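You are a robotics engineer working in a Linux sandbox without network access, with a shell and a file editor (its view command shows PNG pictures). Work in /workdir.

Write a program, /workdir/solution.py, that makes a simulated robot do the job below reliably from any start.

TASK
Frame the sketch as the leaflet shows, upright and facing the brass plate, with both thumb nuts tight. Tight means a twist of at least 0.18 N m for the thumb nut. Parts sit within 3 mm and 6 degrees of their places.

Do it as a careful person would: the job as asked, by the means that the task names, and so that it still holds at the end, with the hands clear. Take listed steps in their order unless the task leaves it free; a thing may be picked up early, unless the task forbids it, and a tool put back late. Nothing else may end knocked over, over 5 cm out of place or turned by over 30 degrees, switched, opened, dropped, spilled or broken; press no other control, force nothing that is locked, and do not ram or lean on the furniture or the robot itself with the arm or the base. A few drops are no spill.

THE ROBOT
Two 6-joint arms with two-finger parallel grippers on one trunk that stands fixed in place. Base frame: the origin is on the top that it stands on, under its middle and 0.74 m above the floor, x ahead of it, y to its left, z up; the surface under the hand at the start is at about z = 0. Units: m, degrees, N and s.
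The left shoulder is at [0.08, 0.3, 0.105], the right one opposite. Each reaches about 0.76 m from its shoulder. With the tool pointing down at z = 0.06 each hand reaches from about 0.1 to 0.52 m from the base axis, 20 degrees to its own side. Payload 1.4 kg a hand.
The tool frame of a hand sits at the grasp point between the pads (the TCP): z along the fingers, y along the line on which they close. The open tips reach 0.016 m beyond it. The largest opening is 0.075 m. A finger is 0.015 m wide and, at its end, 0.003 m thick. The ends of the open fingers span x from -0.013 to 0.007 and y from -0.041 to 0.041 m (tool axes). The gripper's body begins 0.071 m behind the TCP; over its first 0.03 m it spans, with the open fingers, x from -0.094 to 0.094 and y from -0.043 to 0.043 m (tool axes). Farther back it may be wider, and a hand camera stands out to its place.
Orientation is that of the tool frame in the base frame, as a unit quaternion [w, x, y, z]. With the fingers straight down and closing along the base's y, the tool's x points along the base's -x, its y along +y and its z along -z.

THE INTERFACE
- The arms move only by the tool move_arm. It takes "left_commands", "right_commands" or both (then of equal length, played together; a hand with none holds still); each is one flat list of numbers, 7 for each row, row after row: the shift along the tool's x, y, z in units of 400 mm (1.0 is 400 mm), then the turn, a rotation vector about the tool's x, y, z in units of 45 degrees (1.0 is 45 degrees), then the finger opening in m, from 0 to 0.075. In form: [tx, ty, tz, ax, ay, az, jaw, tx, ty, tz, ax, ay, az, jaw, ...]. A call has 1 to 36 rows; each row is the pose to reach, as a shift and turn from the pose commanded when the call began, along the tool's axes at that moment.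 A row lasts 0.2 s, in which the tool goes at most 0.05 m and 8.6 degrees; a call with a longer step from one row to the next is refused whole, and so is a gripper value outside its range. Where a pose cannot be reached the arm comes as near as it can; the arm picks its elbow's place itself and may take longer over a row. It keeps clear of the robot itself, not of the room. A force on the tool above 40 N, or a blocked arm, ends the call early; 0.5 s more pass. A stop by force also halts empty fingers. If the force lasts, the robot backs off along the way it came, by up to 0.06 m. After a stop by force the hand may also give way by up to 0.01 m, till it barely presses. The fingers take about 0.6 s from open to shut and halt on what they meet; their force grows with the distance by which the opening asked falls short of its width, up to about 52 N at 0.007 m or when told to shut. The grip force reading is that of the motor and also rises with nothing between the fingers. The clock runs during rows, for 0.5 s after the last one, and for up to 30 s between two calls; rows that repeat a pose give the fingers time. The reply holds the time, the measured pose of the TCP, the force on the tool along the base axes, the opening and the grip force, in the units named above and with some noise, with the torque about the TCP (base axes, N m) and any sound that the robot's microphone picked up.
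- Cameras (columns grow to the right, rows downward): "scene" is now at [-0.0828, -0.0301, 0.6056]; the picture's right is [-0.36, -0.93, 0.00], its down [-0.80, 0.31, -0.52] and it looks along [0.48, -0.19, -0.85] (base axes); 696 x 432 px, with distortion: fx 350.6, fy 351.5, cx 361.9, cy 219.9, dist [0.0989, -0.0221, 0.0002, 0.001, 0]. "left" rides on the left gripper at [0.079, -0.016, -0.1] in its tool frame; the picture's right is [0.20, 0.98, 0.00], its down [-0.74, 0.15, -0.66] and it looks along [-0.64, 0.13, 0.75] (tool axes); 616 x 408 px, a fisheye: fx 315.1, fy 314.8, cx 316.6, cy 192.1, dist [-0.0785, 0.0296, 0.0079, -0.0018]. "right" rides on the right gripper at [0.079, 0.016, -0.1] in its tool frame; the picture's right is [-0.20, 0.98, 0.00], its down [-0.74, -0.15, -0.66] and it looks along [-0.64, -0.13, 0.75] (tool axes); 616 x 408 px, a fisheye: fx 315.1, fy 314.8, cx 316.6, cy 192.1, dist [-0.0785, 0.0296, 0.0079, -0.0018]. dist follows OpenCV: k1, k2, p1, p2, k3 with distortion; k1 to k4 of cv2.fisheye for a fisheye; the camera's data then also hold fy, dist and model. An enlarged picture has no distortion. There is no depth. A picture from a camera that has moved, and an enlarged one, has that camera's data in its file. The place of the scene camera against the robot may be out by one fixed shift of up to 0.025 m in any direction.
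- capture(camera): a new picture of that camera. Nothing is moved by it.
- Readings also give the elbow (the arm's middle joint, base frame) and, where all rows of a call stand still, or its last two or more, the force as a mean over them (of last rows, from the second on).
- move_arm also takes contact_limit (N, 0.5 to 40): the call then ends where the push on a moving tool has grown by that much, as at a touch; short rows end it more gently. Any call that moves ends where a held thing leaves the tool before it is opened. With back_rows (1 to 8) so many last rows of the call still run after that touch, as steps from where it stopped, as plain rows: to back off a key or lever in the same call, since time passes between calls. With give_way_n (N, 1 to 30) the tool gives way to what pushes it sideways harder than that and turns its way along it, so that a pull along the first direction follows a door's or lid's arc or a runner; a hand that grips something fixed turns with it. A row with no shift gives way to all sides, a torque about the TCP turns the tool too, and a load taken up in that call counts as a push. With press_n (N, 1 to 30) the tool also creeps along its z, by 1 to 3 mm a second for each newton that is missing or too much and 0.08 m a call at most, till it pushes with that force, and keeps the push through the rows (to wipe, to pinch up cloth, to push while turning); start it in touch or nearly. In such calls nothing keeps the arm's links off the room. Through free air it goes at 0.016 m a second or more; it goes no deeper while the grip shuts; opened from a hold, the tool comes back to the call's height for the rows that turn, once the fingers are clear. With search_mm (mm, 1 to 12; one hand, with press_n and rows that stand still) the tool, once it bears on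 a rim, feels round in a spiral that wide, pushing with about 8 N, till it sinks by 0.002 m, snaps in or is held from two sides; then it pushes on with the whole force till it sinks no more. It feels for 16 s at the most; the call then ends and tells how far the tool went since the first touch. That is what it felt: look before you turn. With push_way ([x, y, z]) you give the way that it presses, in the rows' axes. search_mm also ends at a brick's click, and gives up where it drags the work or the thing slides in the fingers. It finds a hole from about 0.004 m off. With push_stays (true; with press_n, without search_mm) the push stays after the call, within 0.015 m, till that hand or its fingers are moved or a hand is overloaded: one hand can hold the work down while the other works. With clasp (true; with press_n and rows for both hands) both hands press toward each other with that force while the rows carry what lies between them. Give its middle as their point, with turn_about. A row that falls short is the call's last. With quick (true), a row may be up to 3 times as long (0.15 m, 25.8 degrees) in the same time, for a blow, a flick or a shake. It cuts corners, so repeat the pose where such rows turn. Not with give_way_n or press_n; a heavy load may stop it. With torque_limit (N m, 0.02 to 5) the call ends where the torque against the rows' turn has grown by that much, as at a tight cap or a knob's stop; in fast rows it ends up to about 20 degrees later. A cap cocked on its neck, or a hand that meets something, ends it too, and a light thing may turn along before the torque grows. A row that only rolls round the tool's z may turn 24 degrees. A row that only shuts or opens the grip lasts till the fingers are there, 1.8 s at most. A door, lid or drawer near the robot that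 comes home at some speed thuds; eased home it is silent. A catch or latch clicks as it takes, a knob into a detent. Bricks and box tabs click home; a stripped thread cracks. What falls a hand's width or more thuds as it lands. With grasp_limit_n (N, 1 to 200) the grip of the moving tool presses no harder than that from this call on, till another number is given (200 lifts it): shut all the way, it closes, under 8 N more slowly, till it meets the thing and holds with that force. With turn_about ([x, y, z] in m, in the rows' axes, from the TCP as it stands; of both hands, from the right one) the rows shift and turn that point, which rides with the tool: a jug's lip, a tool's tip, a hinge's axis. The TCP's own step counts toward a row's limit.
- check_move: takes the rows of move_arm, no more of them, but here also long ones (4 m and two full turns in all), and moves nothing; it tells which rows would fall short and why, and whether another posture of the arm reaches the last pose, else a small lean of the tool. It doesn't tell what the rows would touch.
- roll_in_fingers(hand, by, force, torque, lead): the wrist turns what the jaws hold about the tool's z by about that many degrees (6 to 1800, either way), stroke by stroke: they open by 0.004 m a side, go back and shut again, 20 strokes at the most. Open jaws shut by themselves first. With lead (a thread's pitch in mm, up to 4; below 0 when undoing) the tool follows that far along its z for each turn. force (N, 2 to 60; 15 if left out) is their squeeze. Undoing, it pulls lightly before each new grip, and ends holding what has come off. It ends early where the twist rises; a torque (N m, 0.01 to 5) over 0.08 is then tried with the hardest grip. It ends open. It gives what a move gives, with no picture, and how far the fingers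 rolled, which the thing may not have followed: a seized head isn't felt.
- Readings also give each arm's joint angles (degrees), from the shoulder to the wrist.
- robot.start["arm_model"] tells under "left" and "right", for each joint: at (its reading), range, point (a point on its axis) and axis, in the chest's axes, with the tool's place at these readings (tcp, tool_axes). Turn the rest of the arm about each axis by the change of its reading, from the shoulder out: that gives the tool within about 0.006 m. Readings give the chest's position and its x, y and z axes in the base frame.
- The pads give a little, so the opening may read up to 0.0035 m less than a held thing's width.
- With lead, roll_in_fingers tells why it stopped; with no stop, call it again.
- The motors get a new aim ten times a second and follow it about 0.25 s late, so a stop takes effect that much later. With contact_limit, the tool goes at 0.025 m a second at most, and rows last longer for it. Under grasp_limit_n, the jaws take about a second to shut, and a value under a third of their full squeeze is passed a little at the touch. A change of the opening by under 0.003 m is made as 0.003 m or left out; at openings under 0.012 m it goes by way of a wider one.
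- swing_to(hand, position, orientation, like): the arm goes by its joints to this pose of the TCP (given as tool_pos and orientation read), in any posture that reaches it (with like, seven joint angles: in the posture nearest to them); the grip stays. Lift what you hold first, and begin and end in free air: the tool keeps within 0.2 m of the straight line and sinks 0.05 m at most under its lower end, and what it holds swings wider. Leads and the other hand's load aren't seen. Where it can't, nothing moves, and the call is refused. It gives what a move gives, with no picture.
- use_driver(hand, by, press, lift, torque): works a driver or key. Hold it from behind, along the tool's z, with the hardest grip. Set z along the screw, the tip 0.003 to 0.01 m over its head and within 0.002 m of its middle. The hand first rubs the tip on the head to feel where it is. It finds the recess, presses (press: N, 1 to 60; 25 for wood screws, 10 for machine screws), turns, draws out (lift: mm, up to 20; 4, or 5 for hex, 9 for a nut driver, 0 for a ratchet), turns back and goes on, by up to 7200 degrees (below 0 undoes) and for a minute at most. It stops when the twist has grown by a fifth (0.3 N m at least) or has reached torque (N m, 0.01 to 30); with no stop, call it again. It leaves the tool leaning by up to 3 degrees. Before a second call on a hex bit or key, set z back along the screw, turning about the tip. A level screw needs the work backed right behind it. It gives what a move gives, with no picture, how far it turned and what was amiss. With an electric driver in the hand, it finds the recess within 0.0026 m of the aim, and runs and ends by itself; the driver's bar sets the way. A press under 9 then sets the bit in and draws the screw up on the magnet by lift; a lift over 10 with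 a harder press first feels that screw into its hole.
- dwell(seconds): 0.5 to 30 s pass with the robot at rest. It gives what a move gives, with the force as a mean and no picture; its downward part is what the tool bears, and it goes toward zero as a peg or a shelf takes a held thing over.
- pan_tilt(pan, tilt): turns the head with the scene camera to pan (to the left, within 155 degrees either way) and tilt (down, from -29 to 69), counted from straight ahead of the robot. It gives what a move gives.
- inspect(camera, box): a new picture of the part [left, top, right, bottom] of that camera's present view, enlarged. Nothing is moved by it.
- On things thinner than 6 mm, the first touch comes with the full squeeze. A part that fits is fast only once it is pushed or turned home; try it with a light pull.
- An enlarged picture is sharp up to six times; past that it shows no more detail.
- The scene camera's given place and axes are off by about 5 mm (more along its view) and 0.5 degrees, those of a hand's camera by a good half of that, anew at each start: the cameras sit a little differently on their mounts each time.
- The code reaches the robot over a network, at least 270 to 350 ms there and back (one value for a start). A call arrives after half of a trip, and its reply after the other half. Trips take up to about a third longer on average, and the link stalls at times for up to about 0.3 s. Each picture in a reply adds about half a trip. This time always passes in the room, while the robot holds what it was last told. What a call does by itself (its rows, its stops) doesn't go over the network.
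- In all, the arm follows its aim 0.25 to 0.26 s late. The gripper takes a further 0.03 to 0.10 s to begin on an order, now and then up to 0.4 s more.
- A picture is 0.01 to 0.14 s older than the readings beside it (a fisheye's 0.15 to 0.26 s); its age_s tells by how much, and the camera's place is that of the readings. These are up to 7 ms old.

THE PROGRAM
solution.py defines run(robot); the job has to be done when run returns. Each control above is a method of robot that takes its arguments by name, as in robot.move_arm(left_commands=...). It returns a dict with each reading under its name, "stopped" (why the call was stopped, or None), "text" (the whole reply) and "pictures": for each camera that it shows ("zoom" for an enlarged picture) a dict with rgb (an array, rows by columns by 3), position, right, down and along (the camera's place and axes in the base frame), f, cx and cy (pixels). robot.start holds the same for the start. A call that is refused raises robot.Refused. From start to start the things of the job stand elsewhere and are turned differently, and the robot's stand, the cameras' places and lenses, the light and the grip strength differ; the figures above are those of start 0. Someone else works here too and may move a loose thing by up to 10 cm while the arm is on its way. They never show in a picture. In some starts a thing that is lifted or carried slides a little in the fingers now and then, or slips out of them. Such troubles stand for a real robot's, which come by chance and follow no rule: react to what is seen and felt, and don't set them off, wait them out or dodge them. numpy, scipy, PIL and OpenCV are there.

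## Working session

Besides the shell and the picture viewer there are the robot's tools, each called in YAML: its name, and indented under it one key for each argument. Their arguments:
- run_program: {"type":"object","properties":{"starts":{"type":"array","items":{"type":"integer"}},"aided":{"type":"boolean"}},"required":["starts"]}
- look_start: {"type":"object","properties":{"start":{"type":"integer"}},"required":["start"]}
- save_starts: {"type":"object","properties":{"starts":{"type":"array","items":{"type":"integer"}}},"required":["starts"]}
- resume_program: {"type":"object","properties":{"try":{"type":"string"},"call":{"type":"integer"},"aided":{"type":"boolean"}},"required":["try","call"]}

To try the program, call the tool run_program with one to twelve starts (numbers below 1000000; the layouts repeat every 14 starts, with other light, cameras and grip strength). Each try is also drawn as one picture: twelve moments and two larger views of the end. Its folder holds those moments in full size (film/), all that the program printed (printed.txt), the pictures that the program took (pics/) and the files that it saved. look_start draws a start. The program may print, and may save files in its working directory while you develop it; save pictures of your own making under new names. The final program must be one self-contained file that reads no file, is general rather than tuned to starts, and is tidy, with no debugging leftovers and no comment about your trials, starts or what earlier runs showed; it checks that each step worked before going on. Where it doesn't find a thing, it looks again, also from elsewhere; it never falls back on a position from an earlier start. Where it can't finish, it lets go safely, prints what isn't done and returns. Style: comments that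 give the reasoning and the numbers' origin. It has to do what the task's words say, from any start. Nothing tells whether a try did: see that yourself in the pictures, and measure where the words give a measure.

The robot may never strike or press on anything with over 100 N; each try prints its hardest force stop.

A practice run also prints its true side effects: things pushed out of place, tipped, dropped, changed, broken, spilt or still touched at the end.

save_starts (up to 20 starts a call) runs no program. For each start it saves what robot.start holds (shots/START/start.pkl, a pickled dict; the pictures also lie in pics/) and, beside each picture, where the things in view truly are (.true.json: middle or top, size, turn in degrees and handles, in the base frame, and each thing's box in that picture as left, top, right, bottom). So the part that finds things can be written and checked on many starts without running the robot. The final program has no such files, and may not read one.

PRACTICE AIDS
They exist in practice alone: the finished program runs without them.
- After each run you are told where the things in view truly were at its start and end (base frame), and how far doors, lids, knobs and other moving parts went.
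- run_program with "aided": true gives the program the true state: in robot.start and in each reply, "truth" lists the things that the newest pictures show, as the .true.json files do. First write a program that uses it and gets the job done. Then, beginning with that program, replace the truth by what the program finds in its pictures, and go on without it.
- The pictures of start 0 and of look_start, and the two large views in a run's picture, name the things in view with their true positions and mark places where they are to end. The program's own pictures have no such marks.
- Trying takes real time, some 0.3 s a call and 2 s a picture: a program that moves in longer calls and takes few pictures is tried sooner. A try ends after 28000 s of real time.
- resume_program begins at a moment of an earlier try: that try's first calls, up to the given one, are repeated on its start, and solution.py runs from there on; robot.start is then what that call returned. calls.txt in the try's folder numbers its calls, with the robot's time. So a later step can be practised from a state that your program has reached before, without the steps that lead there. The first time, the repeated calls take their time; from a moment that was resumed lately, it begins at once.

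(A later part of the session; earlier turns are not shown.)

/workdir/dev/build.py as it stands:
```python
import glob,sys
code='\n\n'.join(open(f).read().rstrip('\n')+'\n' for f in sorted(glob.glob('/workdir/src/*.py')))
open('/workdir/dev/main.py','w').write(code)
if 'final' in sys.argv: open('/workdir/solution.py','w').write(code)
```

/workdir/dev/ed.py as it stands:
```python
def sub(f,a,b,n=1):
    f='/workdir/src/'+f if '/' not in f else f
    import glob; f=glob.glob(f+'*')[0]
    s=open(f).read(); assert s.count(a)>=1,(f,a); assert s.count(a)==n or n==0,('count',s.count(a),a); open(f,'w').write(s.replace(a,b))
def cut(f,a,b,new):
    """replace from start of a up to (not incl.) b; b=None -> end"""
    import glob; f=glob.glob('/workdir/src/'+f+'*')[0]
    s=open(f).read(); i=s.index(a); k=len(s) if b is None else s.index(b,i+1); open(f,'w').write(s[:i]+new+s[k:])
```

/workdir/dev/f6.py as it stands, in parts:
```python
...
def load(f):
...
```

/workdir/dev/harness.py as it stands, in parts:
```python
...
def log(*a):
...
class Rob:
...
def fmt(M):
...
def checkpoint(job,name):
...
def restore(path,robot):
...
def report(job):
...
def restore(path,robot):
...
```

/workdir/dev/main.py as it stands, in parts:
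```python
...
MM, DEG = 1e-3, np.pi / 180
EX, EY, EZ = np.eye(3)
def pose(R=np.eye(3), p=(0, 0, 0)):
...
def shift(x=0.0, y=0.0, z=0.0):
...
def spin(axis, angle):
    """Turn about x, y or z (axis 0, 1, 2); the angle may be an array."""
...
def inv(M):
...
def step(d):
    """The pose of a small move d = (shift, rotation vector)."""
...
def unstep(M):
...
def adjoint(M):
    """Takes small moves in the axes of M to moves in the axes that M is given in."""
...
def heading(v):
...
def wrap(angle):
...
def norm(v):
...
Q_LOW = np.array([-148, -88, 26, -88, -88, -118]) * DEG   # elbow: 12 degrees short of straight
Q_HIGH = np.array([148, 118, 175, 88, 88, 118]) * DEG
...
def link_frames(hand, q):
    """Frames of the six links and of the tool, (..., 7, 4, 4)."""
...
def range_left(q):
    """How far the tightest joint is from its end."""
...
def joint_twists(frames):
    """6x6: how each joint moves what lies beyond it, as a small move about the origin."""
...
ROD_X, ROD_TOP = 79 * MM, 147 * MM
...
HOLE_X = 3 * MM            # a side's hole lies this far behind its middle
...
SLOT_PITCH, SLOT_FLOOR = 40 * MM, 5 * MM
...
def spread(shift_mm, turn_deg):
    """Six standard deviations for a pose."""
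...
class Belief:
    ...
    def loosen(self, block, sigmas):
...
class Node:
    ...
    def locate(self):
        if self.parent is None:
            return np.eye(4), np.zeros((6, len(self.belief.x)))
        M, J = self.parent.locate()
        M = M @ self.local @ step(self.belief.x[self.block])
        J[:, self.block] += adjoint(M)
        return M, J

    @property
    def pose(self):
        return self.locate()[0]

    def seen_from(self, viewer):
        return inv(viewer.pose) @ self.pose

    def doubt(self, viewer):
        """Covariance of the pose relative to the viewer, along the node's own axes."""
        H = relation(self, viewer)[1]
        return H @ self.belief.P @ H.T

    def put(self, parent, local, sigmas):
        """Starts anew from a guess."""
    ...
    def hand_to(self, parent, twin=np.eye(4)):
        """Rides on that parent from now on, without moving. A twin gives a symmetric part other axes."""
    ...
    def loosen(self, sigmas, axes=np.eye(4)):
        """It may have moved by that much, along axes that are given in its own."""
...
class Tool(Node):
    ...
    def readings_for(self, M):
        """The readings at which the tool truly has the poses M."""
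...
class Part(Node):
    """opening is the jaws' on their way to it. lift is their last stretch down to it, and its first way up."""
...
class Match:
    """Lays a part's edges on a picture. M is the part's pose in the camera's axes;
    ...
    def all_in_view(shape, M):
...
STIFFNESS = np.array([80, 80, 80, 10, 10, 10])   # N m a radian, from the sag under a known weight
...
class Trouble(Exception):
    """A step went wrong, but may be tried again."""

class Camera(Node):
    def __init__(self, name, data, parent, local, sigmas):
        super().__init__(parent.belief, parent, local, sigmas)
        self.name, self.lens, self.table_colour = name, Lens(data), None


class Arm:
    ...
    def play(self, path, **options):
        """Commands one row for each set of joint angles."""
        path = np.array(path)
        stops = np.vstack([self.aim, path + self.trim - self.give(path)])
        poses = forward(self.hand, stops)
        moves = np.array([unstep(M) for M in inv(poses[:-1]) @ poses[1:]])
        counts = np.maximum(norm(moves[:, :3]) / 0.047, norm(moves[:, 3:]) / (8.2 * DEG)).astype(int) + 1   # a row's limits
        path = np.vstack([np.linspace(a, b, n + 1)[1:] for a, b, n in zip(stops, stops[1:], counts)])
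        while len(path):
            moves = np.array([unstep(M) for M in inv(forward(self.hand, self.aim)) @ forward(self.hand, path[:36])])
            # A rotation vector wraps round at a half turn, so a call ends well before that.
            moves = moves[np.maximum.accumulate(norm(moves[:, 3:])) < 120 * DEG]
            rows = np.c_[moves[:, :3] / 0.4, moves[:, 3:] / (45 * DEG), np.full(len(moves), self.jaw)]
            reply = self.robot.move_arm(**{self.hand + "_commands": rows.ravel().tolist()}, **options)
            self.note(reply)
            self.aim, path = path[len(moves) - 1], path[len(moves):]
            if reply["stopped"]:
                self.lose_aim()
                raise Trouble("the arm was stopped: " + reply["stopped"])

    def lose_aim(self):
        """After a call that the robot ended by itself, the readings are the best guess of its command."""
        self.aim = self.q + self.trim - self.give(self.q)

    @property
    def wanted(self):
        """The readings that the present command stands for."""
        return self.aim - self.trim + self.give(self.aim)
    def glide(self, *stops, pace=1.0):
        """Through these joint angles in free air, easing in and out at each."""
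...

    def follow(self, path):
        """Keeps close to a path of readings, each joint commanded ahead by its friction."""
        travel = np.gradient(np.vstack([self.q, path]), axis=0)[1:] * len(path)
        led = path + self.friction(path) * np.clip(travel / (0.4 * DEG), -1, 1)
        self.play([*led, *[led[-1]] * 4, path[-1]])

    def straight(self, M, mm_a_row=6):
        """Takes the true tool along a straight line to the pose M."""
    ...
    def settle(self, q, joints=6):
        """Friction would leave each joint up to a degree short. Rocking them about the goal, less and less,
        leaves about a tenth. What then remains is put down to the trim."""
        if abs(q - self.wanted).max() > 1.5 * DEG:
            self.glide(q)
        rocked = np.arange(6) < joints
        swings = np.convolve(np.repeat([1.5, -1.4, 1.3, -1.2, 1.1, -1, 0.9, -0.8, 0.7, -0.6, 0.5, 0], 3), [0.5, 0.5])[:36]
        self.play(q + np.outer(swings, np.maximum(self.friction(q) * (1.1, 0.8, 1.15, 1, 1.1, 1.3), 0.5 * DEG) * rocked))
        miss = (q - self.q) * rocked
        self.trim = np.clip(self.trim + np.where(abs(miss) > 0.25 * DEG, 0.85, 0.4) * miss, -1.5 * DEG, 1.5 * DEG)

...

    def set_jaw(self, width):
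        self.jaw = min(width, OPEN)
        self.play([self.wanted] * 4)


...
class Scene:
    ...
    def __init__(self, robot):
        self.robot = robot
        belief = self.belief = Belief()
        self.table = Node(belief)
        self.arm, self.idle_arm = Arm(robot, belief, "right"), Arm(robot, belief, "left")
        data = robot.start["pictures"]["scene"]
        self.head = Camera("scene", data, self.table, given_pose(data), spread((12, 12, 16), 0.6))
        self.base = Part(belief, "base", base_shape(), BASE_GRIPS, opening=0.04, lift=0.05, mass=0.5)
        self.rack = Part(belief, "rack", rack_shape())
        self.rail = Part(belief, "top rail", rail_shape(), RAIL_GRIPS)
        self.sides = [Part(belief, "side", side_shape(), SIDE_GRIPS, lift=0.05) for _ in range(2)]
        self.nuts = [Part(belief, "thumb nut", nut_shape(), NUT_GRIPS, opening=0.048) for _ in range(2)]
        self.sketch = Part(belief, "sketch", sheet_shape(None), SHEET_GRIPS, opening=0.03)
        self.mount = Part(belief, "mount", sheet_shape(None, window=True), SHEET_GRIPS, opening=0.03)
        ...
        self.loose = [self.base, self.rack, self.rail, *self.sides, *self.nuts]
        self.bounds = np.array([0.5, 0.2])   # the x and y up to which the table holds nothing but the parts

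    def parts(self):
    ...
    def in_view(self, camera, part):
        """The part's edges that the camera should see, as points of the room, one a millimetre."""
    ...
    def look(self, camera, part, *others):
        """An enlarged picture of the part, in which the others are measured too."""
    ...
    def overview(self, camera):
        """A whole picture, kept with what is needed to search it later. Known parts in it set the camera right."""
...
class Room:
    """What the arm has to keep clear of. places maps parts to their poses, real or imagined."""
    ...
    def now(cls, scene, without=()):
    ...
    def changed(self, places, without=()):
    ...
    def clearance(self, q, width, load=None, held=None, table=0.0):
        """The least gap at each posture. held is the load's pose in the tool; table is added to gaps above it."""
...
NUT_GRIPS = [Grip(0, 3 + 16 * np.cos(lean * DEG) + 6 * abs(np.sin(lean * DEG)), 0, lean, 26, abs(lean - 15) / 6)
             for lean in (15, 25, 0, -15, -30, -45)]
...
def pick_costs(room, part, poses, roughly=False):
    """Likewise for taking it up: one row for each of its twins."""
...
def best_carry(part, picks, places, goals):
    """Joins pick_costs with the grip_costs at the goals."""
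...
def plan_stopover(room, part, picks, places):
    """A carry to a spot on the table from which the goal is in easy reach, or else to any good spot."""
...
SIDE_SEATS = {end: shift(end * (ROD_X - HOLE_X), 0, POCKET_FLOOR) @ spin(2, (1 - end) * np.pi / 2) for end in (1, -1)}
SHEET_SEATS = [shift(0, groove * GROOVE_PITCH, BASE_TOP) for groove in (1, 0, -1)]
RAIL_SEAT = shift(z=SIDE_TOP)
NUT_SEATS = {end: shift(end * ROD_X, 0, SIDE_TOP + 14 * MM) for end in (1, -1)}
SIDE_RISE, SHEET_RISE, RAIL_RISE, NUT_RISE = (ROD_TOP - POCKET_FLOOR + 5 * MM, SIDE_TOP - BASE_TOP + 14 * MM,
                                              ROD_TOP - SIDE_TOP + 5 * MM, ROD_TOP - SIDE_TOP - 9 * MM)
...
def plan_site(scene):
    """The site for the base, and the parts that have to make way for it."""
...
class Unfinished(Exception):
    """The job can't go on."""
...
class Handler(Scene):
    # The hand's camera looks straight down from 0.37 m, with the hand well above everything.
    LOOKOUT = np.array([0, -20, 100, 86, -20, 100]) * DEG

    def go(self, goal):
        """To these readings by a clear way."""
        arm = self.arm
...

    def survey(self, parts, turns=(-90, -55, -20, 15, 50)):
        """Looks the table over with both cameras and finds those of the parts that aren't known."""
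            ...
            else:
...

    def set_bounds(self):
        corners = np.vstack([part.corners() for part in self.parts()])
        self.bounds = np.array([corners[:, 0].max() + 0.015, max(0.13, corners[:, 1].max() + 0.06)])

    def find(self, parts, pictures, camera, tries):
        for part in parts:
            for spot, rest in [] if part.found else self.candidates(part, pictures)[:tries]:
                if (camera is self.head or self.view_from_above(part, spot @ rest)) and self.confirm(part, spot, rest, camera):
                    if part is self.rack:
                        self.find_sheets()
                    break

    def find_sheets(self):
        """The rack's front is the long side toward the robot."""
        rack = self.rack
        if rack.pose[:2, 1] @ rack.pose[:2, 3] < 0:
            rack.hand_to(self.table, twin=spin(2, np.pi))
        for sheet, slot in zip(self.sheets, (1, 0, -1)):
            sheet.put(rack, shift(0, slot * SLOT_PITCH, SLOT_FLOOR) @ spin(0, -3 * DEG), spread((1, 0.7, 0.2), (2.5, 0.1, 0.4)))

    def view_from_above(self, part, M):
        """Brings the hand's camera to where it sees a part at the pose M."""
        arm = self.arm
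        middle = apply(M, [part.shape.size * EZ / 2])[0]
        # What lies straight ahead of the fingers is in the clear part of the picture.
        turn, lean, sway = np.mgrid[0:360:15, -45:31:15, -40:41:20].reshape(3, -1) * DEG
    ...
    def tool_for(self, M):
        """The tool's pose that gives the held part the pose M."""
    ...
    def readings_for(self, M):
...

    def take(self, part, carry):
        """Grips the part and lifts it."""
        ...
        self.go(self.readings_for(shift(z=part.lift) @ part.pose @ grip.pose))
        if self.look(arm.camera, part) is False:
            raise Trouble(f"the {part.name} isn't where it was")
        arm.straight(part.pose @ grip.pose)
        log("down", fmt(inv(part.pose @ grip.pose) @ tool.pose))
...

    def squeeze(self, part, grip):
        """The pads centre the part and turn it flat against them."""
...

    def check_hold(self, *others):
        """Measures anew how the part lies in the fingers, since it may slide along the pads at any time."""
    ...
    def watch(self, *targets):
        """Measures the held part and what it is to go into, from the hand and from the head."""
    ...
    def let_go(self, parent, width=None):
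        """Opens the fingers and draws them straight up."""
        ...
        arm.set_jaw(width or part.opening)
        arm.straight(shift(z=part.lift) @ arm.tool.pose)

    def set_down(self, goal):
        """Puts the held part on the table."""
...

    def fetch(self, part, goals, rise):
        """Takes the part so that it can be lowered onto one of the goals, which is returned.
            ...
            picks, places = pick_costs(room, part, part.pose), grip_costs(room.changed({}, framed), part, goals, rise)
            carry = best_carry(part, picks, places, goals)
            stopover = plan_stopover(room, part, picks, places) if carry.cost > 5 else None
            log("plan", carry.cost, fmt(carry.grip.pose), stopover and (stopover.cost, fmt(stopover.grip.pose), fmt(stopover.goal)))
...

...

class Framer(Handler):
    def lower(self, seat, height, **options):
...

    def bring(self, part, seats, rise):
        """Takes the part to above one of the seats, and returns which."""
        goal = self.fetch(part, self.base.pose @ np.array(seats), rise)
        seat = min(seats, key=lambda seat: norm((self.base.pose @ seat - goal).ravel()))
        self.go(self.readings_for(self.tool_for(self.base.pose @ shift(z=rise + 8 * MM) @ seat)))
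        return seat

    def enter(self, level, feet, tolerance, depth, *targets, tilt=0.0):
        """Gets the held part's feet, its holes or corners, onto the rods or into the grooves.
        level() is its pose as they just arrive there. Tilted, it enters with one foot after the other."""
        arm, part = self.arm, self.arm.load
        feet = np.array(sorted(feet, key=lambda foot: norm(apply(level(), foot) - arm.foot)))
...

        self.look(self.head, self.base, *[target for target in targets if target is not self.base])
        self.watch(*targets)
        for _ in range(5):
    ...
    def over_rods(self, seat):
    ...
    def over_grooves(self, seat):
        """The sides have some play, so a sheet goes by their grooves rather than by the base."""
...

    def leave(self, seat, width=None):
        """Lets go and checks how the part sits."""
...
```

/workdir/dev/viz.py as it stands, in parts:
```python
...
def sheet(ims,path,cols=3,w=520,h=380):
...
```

```bash
cd /workdir && cat > /tmp/e.py <<'EOF'
import sys; sys.path.insert(0,'dev')
from ed import *
# --- belief
sub('30','''    @property
    def found(self):
        return self.parent is not None
''','''    @property
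    def found(self):
        return self.parent is not None and (not isinstance(self.parent, Part) or self.parent.found)
''')
# --- arm
sub('50','''class Camera(Node):''','''class Stopped(Trouble):
    """The robot ended a move early."""


class Camera(Node):''')
sub('50','raise Trouble("the arm was stopped: " + reply["stopped"])','raise Stopped(reply["stopped"])')
cut('50','    def lose_aim','    @property\n    def wanted','''    def lose_aim(self):
        """After a stop the robot has set a command of its own. The motors' effort tells how far off that lies."""
        frames = link_frames(self.hand, self.q)
        effort = np.r_[self.reply[self.hand + "_contact_force"], self.reply[self.hand + "_torque"]]
        self.aim = self.q - effort @ adjoint(shift(*-frames[6, :3, 3])) @ joint_twists(frames) / STIFFNESS

''')
sub('50','def follow(self, path):','def follow(self, path, **options):')
sub('50','self.play([*led, *[led[-1]] * 4, path[-1]])','self.play([*led, *[led[-1]] * 4, path[-1]], **options)')
sub('50','-1.5 * DEG, 1.5 * DEG)','-2.5 * DEG, 2.5 * DEG)')
sub('50','''    def set_jaw(''','''    def rise(self, height):
        """Straight up by that much, or as far as the joints allow."""
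        path = self.tool.readings_for(np.array([shift(z=z) @ self.tool.pose for z in np.linspace(0, height, 10)[1:]]))
        path = path[np.minimum.accumulate(range_left(path)) > min(range_left(self.q), 0) - 1.5 * DEG]
        if len(path):
            self.follow(np.clip(path, Q_LOW, Q_HIGH))

    def set_jaw(''')
# --- scene
sub('60','''        self.bounds = np.array''','''        self.setbacks = 0                    # in the step at hand
        self.bounds = np.array''')
# --- handling
cut('80','    def set_bounds','    def find(','''    def set_bounds(self):
        corners = np.vstack([part.corners() for part in self.parts()])
        self.bounds = np.array([corners[:, 0].max() + 0.015, max(0.13, corners[:, 1].max() + 0.06)])

    def take_stock(self):
        """Someone may have moved a thing. Whatever isn't in its place is searched for."""
        for part in self.loose:
            if part.parent is self.table:
                whole = len(Match.all_in_view(part.shape, part.seen_from(self.head)))
                if len(self.in_view(self.head, part)) > 0.4 * whole and not self.still_there(self.head, part):
                    part.parent = None
        for turns in (self.TURNS, self.TURNS + 17):
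            if self.arm.load is None and not all(part.found for part in self.loose):
                self.survey(self.loose, turns)

    def still_there(self, camera, part):
        """Looks for the part where it was, and then a little wider."""
        for wider in (False, True):
            if wider and part.parent is self.table:
                part.loosen(spread((5, 5, 0), (0, 0, 5)), pose(part.pose[:3, :3].T))
            if self.look(camera, part) is not False:
                return True
        return False

''')
sub('80','''    def survey(self, parts, turns=(-90, -55, -20, 15, 50)):''','''    def survey(self, parts, turns):''')
sub('80','''-20, 100]) * DEG
''','''-20, 100]) * DEG
    TURNS = np.array([-90, -55, -20, 15, 50])
''')
sub('80','''                    if part is self.rack:
                        self.find_sheets()
''','''                    if part is self.rack:
                        self.find_sheets()
''')
sub('80','''        for sheet, slot in zip(self.sheets, (1, 0, -1)):
            sheet.put(rack, shift(0, slot * SLOT_PITCH, SLOT_FLOOR) @ spin(0, -3 * DEG), spread((1, 0.7, 0.2), (2.5, 0.1, 0.4)))
''','''        for sheet in self.sheets:
            if sheet.parent in (None, rack):
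                self.expect_in_rack(sheet)

    def expect_in_rack(self, sheet):
        """The sketch has the back slot and the pane the front one. They lean in them by about 3 degrees."""
        slot = shift(0, (1 - self.sheets.index(sheet)) * SLOT_PITCH, SLOT_FLOOR)
        sheet.put(self.rack, slot @ spin(0, -3 * DEG), spread((1, 0.7, 0.2), (2.5, 0.1, 0.4)))
''')
cut('80','    def take(self','    def squeeze','''    def make_sure(self, part):
        if not self.still_there(self.arm.camera, part):
            (self.rack if part.parent is self.rack else part).parent = None
            raise Trouble(f"the {part.name} isn't where it was")

    def take(self, part, carry):
        """Grips the part and lifts it."""
        arm, tool, grip = self.arm, self.arm.tool, carry.grip
        part.hand_to(part.parent, carry.twin)
        arm.jaw = part.opening
        self.go(self.readings_for(shift(z=part.lift) @ part.pose @ grip.pose))
        self.make_sure(part)
        arm.straight(part.pose @ grip.pose)
        log("down", fmt(inv(part.pose @ grip.pose) @ tool.pose))
        self.make_sure(part)
        part.hand_to(tool)
        arm.set_jaw(0)
        log("width", arm.width, arm.reply["right_grasp_force"])
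        if not -4.5 * MM < arm.width - grip.width < 3 * MM or arm.width < 1 * MM:
            raise Trouble(f"the fingers missed the {part.name}")
        arm.load = part
        self.squeeze(part, grip)
        arm.straight(shift(z=part.lift) @ tool.pose)
        self.check_hold()

''')
sub('80','''        arm.straight(shift(z=part.lift) @ arm.tool.pose)

    def set_down''','''        arm.rise(part.lift)

    def set_down''')
sub('80','''        if self.look(arm.camera, part) is False:
            raise Trouble(f"the {part.name} doesn't stand where it was put")
''','''        self.make_sure(part)
''')
sub('80','''            carry = best_carry(part, picks, places, goals)
''','''            # After a setback, chance helps to choose another way.
            picks = picks + np.random.default_rng(self.setbacks).uniform(0, self.setbacks, picks.shape)
            carry = best_carry(part, picks, places, goals)
''')
cut('90','    def bring(','    def enter(','''    def bring(self, part, seats, rise):
        """Takes the part to above one of the seats, and returns which."""
        arm, goals = self.arm, self.base.pose @ np.array(seats)
        if arm.load is part:
            best = range_left(arm.tool.readings_for(self.tool_for(shift(z=rise) @ goals))).argmax()
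        else:
            best = norm((goals - self.fetch(part, goals, rise)).reshape(-1, 16)).argmin()
        self.go(self.readings_for(self.tool_for(shift(z=rise + 8 * MM) @ goals[best])))
        return seats[best]

''')
sub('90','''        self.look(self.head, self.base, *[target for target in targets if target is not self.base])
''','''        self.make_sure(self.base, self.head)
''')
sub('80','''    def make_sure(self, part):
        if not self.still_there(self.arm.camera, part):''','''    def make_sure(self, part, camera=None):
        if not self.still_there(camera or self.arm.camera, part):''')
cut('90','    def leave(',None,'''    def sits(self, part, seat):
        """Looks with both cameras whether the part is in its seat."""
        part.put(self.base, seat, spread((0.7, 0.7, 1.5), (0.4, 0.4, 1.5)))
        seen = [self.look(camera, part, self.base) for camera in (self.arm.camera, self.head)]
        log("seated", seen, fmt(inv(seat) @ part.seen_from(self.base)))
        return True in seen and (abs(unstep(inv(seat) @ part.seen_from(self.base))) < spread(2.2, 4)).all()

    def press_home(self, seat):
        """Lowers the held part until it rests. It may catch on a rim, and then gets another try."""
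        part = self.arm.load
        for _ in range(4):
            self.lower(seat, -2 * MM, mm_a_row=3)
            self.watch(self.base)
            log("pressed", fmt(inv(seat) @ part.seen_from(self.base)))
            if (inv(seat) @ part.seen_from(self.base))[2, 3] < 2.2 * MM:
                return
            self.lower(seat, 9 * MM)
        raise Trouble(f"the {part.name} doesn't go home")

    def leave(self, seat, width=None):
        part = self.arm.load
        self.let_go(self.base, width)
        if not self.sits(part, seat):
            raise Unfinished(f"the {part.name} doesn't sit right")

    def next_of(self, parts):
        """The one in the hand, or else the easiest to take of those that aren't in the frame."""
        left = [part for part in parts if part.found and part.parent is not self.base]
        if not left:
            raise Trouble(f"no {parts[0].name} is to be seen")
        if self.arm.load in left:
            return self.arm.load
        return min(left, key=lambda part: pick_costs(Room.now(self), part, part.pose).min())

    def place_base(self):
        """Puts the base where the arm reaches every seat well, which it seldom does where the base is found."""
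        base = self.next_of([self.base])
        site, blockers = plan_site(self)
        if site is None:
            raise Trouble("there is no good place to build the frame")
        for part in blockers:
            self.put_aside(part, Room.now(self).changed({Part(Belief(), "site", base.shape): site}))
        if not np.allclose(site, base.pose, atol=2 * MM):
            self.set_down(self.fetch(base, [site], base.lift))

    def fit_side(self, end):
        seat = self.bring(self.next_of(self.sides), [SIDE_SEATS[end]], SIDE_RISE)
        self.enter(self.over_rods(seat), [HOLE_X * EX], (0.8, 0.8, 2), 8 * MM, self.base)
        for height in (0.07, 0.015):
            self.lower(seat, height)
            self.check_hold()
        self.press_home(seat)
        self.leave(seat)

    def fit_sheet(self, sheet, seat):
        self.bring(self.next_of([sheet]), [seat], SHEET_RISE)
        self.enter(self.over_grooves(seat), np.outer((-70 * MM, 70 * MM), EX), (0.8, 0.4, 2), 9 * MM,
                   *self.sides, self.base, tilt=3.5 * DEG)
        self.lower(seat, 0.06)
        self.check_hold()
        # Only the fingers' thin ends fit between two sheets, and there is no room to open them far.
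        self.lower(seat, 5 * MM)
        self.leave(seat, 7 * MM)

    def fit_rail(self):
        seat = self.bring(self.next_of([self.rail]), [RAIL_SEAT @ twin for twin in self.rail.shape.twins], RAIL_RISE)
        self.enter(self.over_rods(seat), np.outer((-ROD_X, ROD_X), EX), (0.8, 0.7, 2), 8 * MM,
                   self.base, *self.sides, tilt=2 * DEG)
        self.press_home(seat)
        self.leave(seat)

    def start_nut(self, end):
        """The nut slides 9 mm down the rod before its thread takes."""
        nut = self.next_of(self.nuts)
        seat = self.bring(nut, [NUT_SEATS[end] @ twin for twin in nut.shape.twins], NUT_RISE)
        self.enter(self.over_rods(seat), [np.zeros(3)], (0.6, 0.6, 2), 9 * MM, self.base, self.rail)
        self.let_go(self.base)
        nut.put(self.base, shift(z=6 * MM) @ NUT_SEATS[end], spread((0.4, 0.4, 1.5), (0.5, 0.5, 0)))
        self.make_sure(nut)
        log("nut on", fmt(nut.seen_from(self.base)))

    def tighten_nut(self, end):
        """Turns the nut stroke by stroke about its rod, and feels for the twist."""
        arm, base, seat = self.arm, self.base, NUT_SEATS[end]
        nut = next(nut for nut in self.nuts if nut.parent is base and nut.local[0, 3] * end > 0)

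        def gap():
            return nut.seen_from(base)[2, 3] - seat[2, 3]

        def hands(angles, above=0.0):
            return base.pose @ shift(z=gap() + above) @ seat @ spin(2, angles) @ NUT_GRIPS[0].pose

        def turn(start, stop, above=0.0, **options):
            angles = np.linspace(start, stop, int(abs(stop - start) / (7 * DEG)) + 2)[1:]
            arm.follow(np.clip(arm.tool.readings_for(hands(angles, above)), Q_LOW, Q_HIGH), **options)

        # The longest stroke within the joints' range, clockwise from above.
        angles = heading((base.pose @ seat)[:3, 3] - arm.foot) - heading(base.pose[:3, 0]) + np.arange(85, -86, -5) * DEG
        q = arm.tool.readings_for(hands(angles))
        fine = (range_left(q) > 2 * DEG) & (Room.now(self, without=[nut, self.rail]).changed({}, [base]).clearance(q, 0.038) > 4 * MM)
        stroke = max((list(run) for ok, run in itertools.groupby(range(len(q)), fine.__getitem__) if ok), key=len, default=[])
        if len(stroke) < 8:
            raise Trouble("there is no room to turn the thumb nut")
        first, last = angles[stroke[0]], angles[stroke[-1]]
        log("stroke", (first - last) / DEG)

        arm.jaw = 0.038
        self.go(self.readings_for(hands((first + last) / 2, 0.025)))
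        self.make_sure(nut)
        arm.straight(hands((first + last) / 2))
        angle, twists = (first + last) / 2, [0.0]
        for _ in range(int(10 * 2 * np.pi / (first - last))):   # six turns bring it down
            turn(angle, first)
            base.loosen(spread((0.3, 0.3, 0), (0, 0, 0.2)))
            nut.loosen(spread((0, 0, 0.3), 0))
            seen = self.look(arm.camera, nut, self.rail)
            log("nut", seen, fmt(nut.seen_from(base)))
            arm.set_jaw(0)
            if abs(arm.width - 0.0245) > 3 * MM:
                raise Trouble("the fingers missed the thumb nut")
            angle = first
            while angle > last + 1 * DEG and sum(twists[-2:]) < 2 * TIGHT:
                # Once it bears on the rail the twist grows by 0.01 N m a degree, so the rest goes in short steps.
                goal = max(last, angle - 10 * DEG) if twists[-1] > 0.1 else last
                try:
                    turn(angle, goal, -1 * MM, **({} if twists[-1] > 0.1 else {"torque_limit": 0.2}))
                    twists.append(arm.reply["right_torque"][2])
                except Stopped:
                    twists.append(0.15)
                    goal = angle + wrap(heading((inv(base.pose) @ arm.tool.pose @ inv(NUT_GRIPS[0].pose))[:3, 0]) - angle + np.pi / 2) - np.pi / 2
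                log("  turned", round((first - goal) / DEG), twists[-1], arm.width)
                angle = goal
            nut.local = shift(z=-LEAD * (first - angle) / (2 * np.pi)) @ nut.local
            arm.set_jaw(0.038)
            if sum(twists[-2:]) >= 2 * TIGHT:
                break
        else:
            raise Trouble("the thumb nut doesn't get tight")
        arm.rise(0.03)
        arm.settle(arm.wanted)
        base.loosen(spread((1.5, 1.5, 0), (0, 0, 1.5)))
        self.make_sure(base, self.head)
        if not self.sits(nut, seat):
            raise Unfinished("a thumb nut is tight before it is down")

    # -- setbacks

    def recover(self):
        """Gets the hand clear, with the part if it still has it."""
        arm = self.arm
        if arm.load is not None and arm.width > 1 * MM:
            foot = arm.load.corners()[:, 2].min()
            near = self.base.found and arm.load is not self.base and cdist(arm.load.corners()[:, :2], self.base.corners()[:, :2]).min() < 0.05
            arm.rise(max((ROD_TOP + 0.01 if near else 0.05) - foot, 1 * MM))
            return
        arm.load = None
        for part in self.parts():
            if part.parent is arm.tool:
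                part.parent = None
        arm.set_jaw(max(arm.jaw, arm.width + 6 * MM))
        arm.rise(0.06)

    def attempt(self, step, *arguments):
        for self.setbacks in range(6):
            try:
                if self.setbacks:
                    self.recover()
                self.take_stock()
                return step(*arguments)
            except Trouble as trouble:
                print(f"{trouble}; trying again")
                log("TROUBLE", trouble)
        raise Unfinished("too many setbacks")

    def look_round(self):
        self.overview(self.head)
        self.arm.glide(self.arm.q - np.array([0, 30, 0, 0, 0, 0]) * DEG)
        self.take_stock()
        self.set_bounds()

    def steps(self):
        """In the leaflet's order. The base's end -1 is the far one, which is easier done first."""
        return [("base", self.place_base), ("first side", self.fit_side, -1), ("second side", self.fit_side, 1),
                *[(sheet.name, self.fit_sheet, sheet, seat) for sheet, seat in zip(self.sheets, SHEET_SEATS)],
                ("top rail", self.fit_rail),
                ("first thumb nut", self.start_nut, -1), ("tightening it", self.tighten_nut, -1),
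                ("second thumb nut", self.start_nut, 1), ("tightening it", self.tighten_nut, 1)]
''')
sub('90','''class Framer(Handler):''','''LEAD = 1 * MM
TIGHT = 0.27   # N m as read; a fifth of that is the wrist's own friction, which leaves well over the 0.18 asked for


class Framer(Handler):''')
sub('80','''    def fetch(self''','''    def put_aside(self, part, room):
        carry = plan_stopover(room, part, pick_costs(Room.now(self), part, part.pose), np.zeros((1, len(part.grips))))
        if carry is None:
            raise Trouble(f"the {part.name} can't be put aside")
        self.take(part, carry)
        self.set_down(carry.goal)

    def fetch(self''')
EOF
python /tmp/e.py && python dev/build.py && cat >> dev/harness.py <<'EOF'
def drive(robot,ck=None,upto=99,pre=None):
    if ck: j=restore('/workdir/runs/'+ck,robot)
    else:
        j=Framer(Rob(robot)); j.look_round(); j.done=0; report(j); checkpoint(j,'survey')
    if pre: pre(j)
    try:
        for i,(name,*st) in enumerate(j.steps()):
            if j.done<=i<upto:
                log('STEP',name); j.attempt(*st); j.done=i+1; checkpoint(j,'s%d'%j.done)
        log('DONE')
    except Unfinished as e: log('UNFINISHED',e)
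    except Exception: log('CRASH',traceback.format_exc())
    return j
EOF
cat > solution.py <<'EOF'
import sys; sys.path.insert(0,'/workdir/dev')
from harness import *
def run(robot):
    drive(robot)
EOF
```

```text
(no output)
```

run_program:
  starts: [8,0,5,4]
  aided: true

```text
start 8: the program ran to its end; ended at 315 s after 140 calls; force stops 0; side effects: none; picture: runs/028_start8/film.png
truly, at the start (base frame, m): frame base middle [0.174, -0.122, 0.073], turned -144.0 degrees; frame side middle [0.363, -0.299, 0.051], turned 34.0 degrees; frame side middle [0.424, -0.243, 0.051], turned 13.0 degrees; ball and cone sketch middle [0.411, -0.089, 0.053], turned -87.0 degrees; window mount middle [0.371, -0.091, 0.053], turned -87.0 degrees; acrylic pane middle [0.331, -0.094, 0.053], turned -87.0 degrees; top rail middle [0.264, 0.147, 0.007], turned -9.0 degrees; thumb nut middle [0.235, -0.301, 0.009], turned -58.0 degrees; thumb nut middle [0.292, -0.272, 0.009], turned 122.0 degrees; manikin chest middle [0.351, 0.41, 0.05], turned -90.0 degrees; manikin forearm middle [0.281, 0.377, 0.052], turned -90.0 degrees; manikin forearm middle [0.281, 0.447, 0.052], turned -90.0 degrees; framing leaflet middle [0.575, -0.176, 0.133], turned -87.0 degrees; peg board middle [0.283, 0.45, 0.021], turned -90.0 degrees; sheet rack middle [0.369, -0.092, 0.012], turned -87.0 degrees; manikin upper arm middle [0.213, 0.413, 0.033], turned -90.0 degrees
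truly, at the end (base frame, m): frame base middle [0.175, -0.047, 0.073], turned -139.0 degrees; frame side middle [0.118, -0.097, 0.067], turned -138.0 degrees; frame side middle [0.232, 0.003, 0.067], turned 41.0 degrees; ball and cone sketch middle [0.411, -0.089, 0.053], turned -87.0 degrees; window mount middle [0.371, -0.091, 0.053], turned -87.0 degrees; acrylic pane middle [0.331, -0.094, 0.053], turned -87.0 degrees; top rail middle [0.264, 0.147, 0.007], turned -9.0 degrees; thumb nut middle [0.235, -0.301, 0.009], turned -58.0 degrees; thumb nut middle [0.292, -0.272, 0.009], turned 122.0 degrees; manikin chest middle [0.351, 0.41, 0.05], turned -90.0 degrees; manikin forearm middle [0.281, 0.377, 0.052], turned -90.0 degrees; manikin forearm middle [0.281, 0.447, 0.052], turned -90.0 degrees; peg board middle [0.283, 0.45, 0.021], turned -90.0 degrees; manikin upper arm middle [0.213, 0.413, 0.033], turned -90.0 degrees; manikin thigh middle [0.351, 0.525, 0.05], turned -90.0 degrees; manikin shin middle [0.288, 0.525, 0.05], turned -90.0 degrees

start 0: the program ran to its end; ended at 102 s after 69 calls; force stops 0; side effects: none; picture: runs/028_start0/film.png
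truly, at the start (base frame, m): frame base middle [0.248, -0.14, 0.073], turned -89.0 degrees; frame side middle [0.163, -0.452, 0.051], turned -73.0 degrees; frame side middle [0.151, -0.144, 0.018], turned 126.0 degrees; ball and cone sketch middle [0.419, -0.072, 0.053], turned -84.0 degrees; window mount middle [0.379, -0.076, 0.053], turned -84.0 degrees; acrylic pane middle [0.34, -0.08, 0.053], turned -84.0 degrees; top rail middle [0.186, 0.103, 0.007], turned -9.0 degrees; thumb nut middle [0.113, -0.113, 0.009], turned -145.0 degrees; thumb nut middle [0.361, -0.305, 0.009], turned 15.0 degrees; manikin chest middle [0.351, 0.31, 0.05], turned -90.0 degrees; manikin forearm middle [0.281, 0.277, 0.052], turned -90.0 degrees; manikin forearm middle [0.281, 0.347, 0.052], turned -90.0 degrees; manikin thigh middle [0.351, 0.425, 0.05], turned -90.0 degrees; peg board middle [0.283, 0.35, 0.021], turned -90.0 degrees; manikin shin middle [0.288, 0.425, 0.05], turned -90.0 degrees; manikin upper arm middle [0.213, 0.313, 0.033], turned -90.0 degrees
truly, at the end (base frame, m): frame base middle [0.248, -0.14, 0.073], turned -89.0 degrees; frame side middle [0.163, -0.452, 0.051], turned -73.0 degrees; frame side middle [0.151, -0.144, 0.018], turned 126.0 degrees; ball and cone sketch middle [0.419, -0.072, 0.053], turned -84.0 degrees; window mount middle [0.379, -0.076, 0.053], turned -84.0 degrees; acrylic pane middle [0.34, -0.08, 0.053], turned -84.0 degrees; top rail middle [0.186, 0.103, 0.007], turned -9.0 degrees; thumb nut middle [0.113, -0.113, 0.009], turned -145.0 degrees; thumb nut middle [0.361, -0.305, 0.009], turned 15.0 degrees; manikin chest middle [0.351, 0.31, 0.05], turned -90.0 degrees; manikin forearm middle [0.281, 0.277, 0.052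], turned -90.0 degrees; manikin forearm middle [0.281, 0.347, 0.052], turned -90.0 degrees; manikin thigh middle [0.351, 0.425, 0.05], turned -90.0 degrees; peg board middle [0.283, 0.35, 0.021], turned -90.0 degrees; manikin shin middle [0.288, 0.425, 0.05], turned -90.0 degrees; manikin upper arm middle [0.213, 0.313, 0.033], turned -90.0 degrees
there is no good place to build the frame; trying again
there is no good place to build the frame; trying again
there is no good place to build the frame; trying again
there is no good place to build the frame; trying again
there is no good place to build the frame; trying again
there is no good place to build the frame; trying again

start 5: the program ran to its end; ended at 225 s after 75 calls; force stops 0; side effects: fr base is still touched; picture: runs/028_start5/film.png
truly, at the start (base frame, m): frame base middle [0.241, -0.283, 0.073], turned 177.0 degrees; frame side middle [0.33, -0.489, 0.051], turned 134.0 degrees; frame side middle [0.216, -0.111, 0.051], turned 35.0 degrees; ball and cone sketch middle [0.383, -0.116, 0.053], turned -81.0 degrees; window mount middle [0.343, -0.122, 0.053], turned -81.0 degrees; acrylic pane middle [0.304, -0.129, 0.053], turned -81.0 degrees; top rail middle [0.26, 0.055, 0.007], turned 3.0 degrees; thumb nut middle [0.421, -0.37, 0.009], turned 178.0 degrees; manikin chest middle [0.351, 0.31, 0.05], turned -90.0 degrees; manikin forearm middle [0.281, 0.277, 0.052], turned -90.0 degrees; manikin forearm middle [0.281, 0.347, 0.052], turned -90.0 degrees; manikin thigh middle [0.351, 0.425, 0.05], turned -90.0 degrees; peg board middle [0.283, 0.35, 0.021], turned -90.0 degrees; manikin shin middle [0.288, 0.425, 0.05], turned -90.0 degrees; manikin upper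 arm middle [0.213, 0.313, 0.033], turned -90.0 degrees; sheet rack middle [0.341, -0.122, 0.012], turned -81.0 degrees
truly, at the end (base frame, m): frame base middle [0.149, -0.04, 0.127], turned -114.0 degrees; frame side middle [0.216, -0.111, 0.051], turned 35.0 degrees; acrylic pane middle [0.304, -0.129, 0.053], turned -81.0 degrees; top rail middle [0.212, -0.475, 0.007], turned 42.0 degrees; thumb nut middle [0.121, -0.386, 0.009], turned 59.0 degrees; manikin chest middle [0.351, 0.31, 0.05], turned -90.0 degrees; manikin forearm middle [0.281, 0.277, 0.052], turned -90.0 degrees; manikin forearm middle [0.281, 0.347, 0.052], turned -90.0 degrees; manikin thigh middle [0.351, 0.425, 0.05], turned -90.0 degrees; peg board middle [0.283, 0.35, 0.021], turned -90.0 degrees; manikin shin middle [0.288, 0.425, 0.05], turned -90.0 degrees; manikin upper arm middle [0.213, 0.313, 0.033], turned -90.0 degrees; sheet rack middle [0.341, -0.122, 0.012], turned -81.0 degrees; manikin leaflet middle [0.569, 0.54, 0.133], turned -90.0 degrees; manikin stand middle [0.25, 0.54, 0.086], turned -90.0 degrees; manikin thigh middle [0.351, 0.655, 0.05], turned -90.0 degrees
the base isn't in the fingers as it was; trying again
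the base can't be taken so that it fits; trying again
the base can't be taken so that it fits; trying again
the base can't be taken so that it fits; trying again
the base can't be taken so that it fits; trying again
the base can't be taken so that it fits; trying again

start 4: the program ran to its end; ended at 92 s after 63 calls; force stops 0; side effects: none; picture: runs/028_start4/film.png
truly, at the start (base frame, m): frame base middle [0.195, -0.215, 0.073], turned -91.0 degrees; frame side middle [0.004, -0.403, 0.051], turned -155.0 degrees; frame side middle [0.42, -0.218, 0.051], turned -141.0 degrees; ball and cone sketch middle [0.368, -0.342, 0.053], turned -89.0 degrees; window mount middle [0.328, -0.343, 0.053], turned -89.0 degrees; acrylic pane middle [0.288, -0.343, 0.053], turned -89.0 degrees; top rail middle [0.319, -0.024, 0.007], turned -65.0 degrees; thumb nut middle [0.282, -0.489, 0.009], turned 106.0 degrees; manikin thigh middle [0.351, 0.325, 0.05], turned -90.0 degrees; manikin chest middle [0.351, 0.21, 0.05], turned -90.0 degrees; manikin shin middle [0.288, 0.325, 0.05], turned -90.0 degrees; sheet rack middle [0.325, -0.343, 0.012], turned -89.0 degrees; manikin forearm middle [0.281, 0.247, 0.052], turned -90.0 degrees; peg board middle [0.283, 0.25, 0.021], turned -90.0 degrees; manikin forearm middle [0.281, 0.177, 0.052], turned -90.0 degrees; framing leaflet middle [0.589, -0.28, 0.133], turned -90.0 degrees
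truly, at the end (base frame, m): frame base middle [0.195, -0.215, 0.073], turned -91.0 degrees; frame side middle [0.004, -0.403, 0.051], turned -155.0 degrees; frame side middle [0.42, -0.218, 0.051], turned -141.0 degrees; ball and cone sketch middle [0.368, -0.342, 0.053], turned -89.0 degrees; window mount middle [0.328, -0.343, 0.053], turned -89.0 degrees; acrylic pane middle [0.288, -0.343, 0.053], turned -89.0 degrees; top rail middle [0.319, -0.024, 0.007], turned -65.0 degrees; thumb nut middle [0.282, -0.489, 0.009], turned 106.0 degrees; thumb nut middle [0.177, -0.399, 0.009], turned -54.0 degrees; manikin thigh middle [0.351, 0.325, 0.05], turned -90.0 degrees; manikin chest middle [0.351, 0.21, 0.05], turned -90.0 degrees; manikin shin middle [0.288, 0.325, 0.05], turned -90.0 degrees; manikin forearm middle [0.281, 0.247, 0.052], turned -90.0 degrees; peg board middle [0.283, 0.25, 0.021], turned -90.0 degrees; manikin forearm middle [0.281, 0.177, 0.052], turned -90.0 degrees; sheet rack middle [0.325, -0.343, 0.012], turned -89.0 degrees
there is no good place to build the frame; trying again
there is no good place to build the frame; trying again
there is no good place to build the frame; trying again
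there is no good place to build the frame; trying again
there is no good place to build the frame; trying again
there is no good place to build the frame; trying again
```

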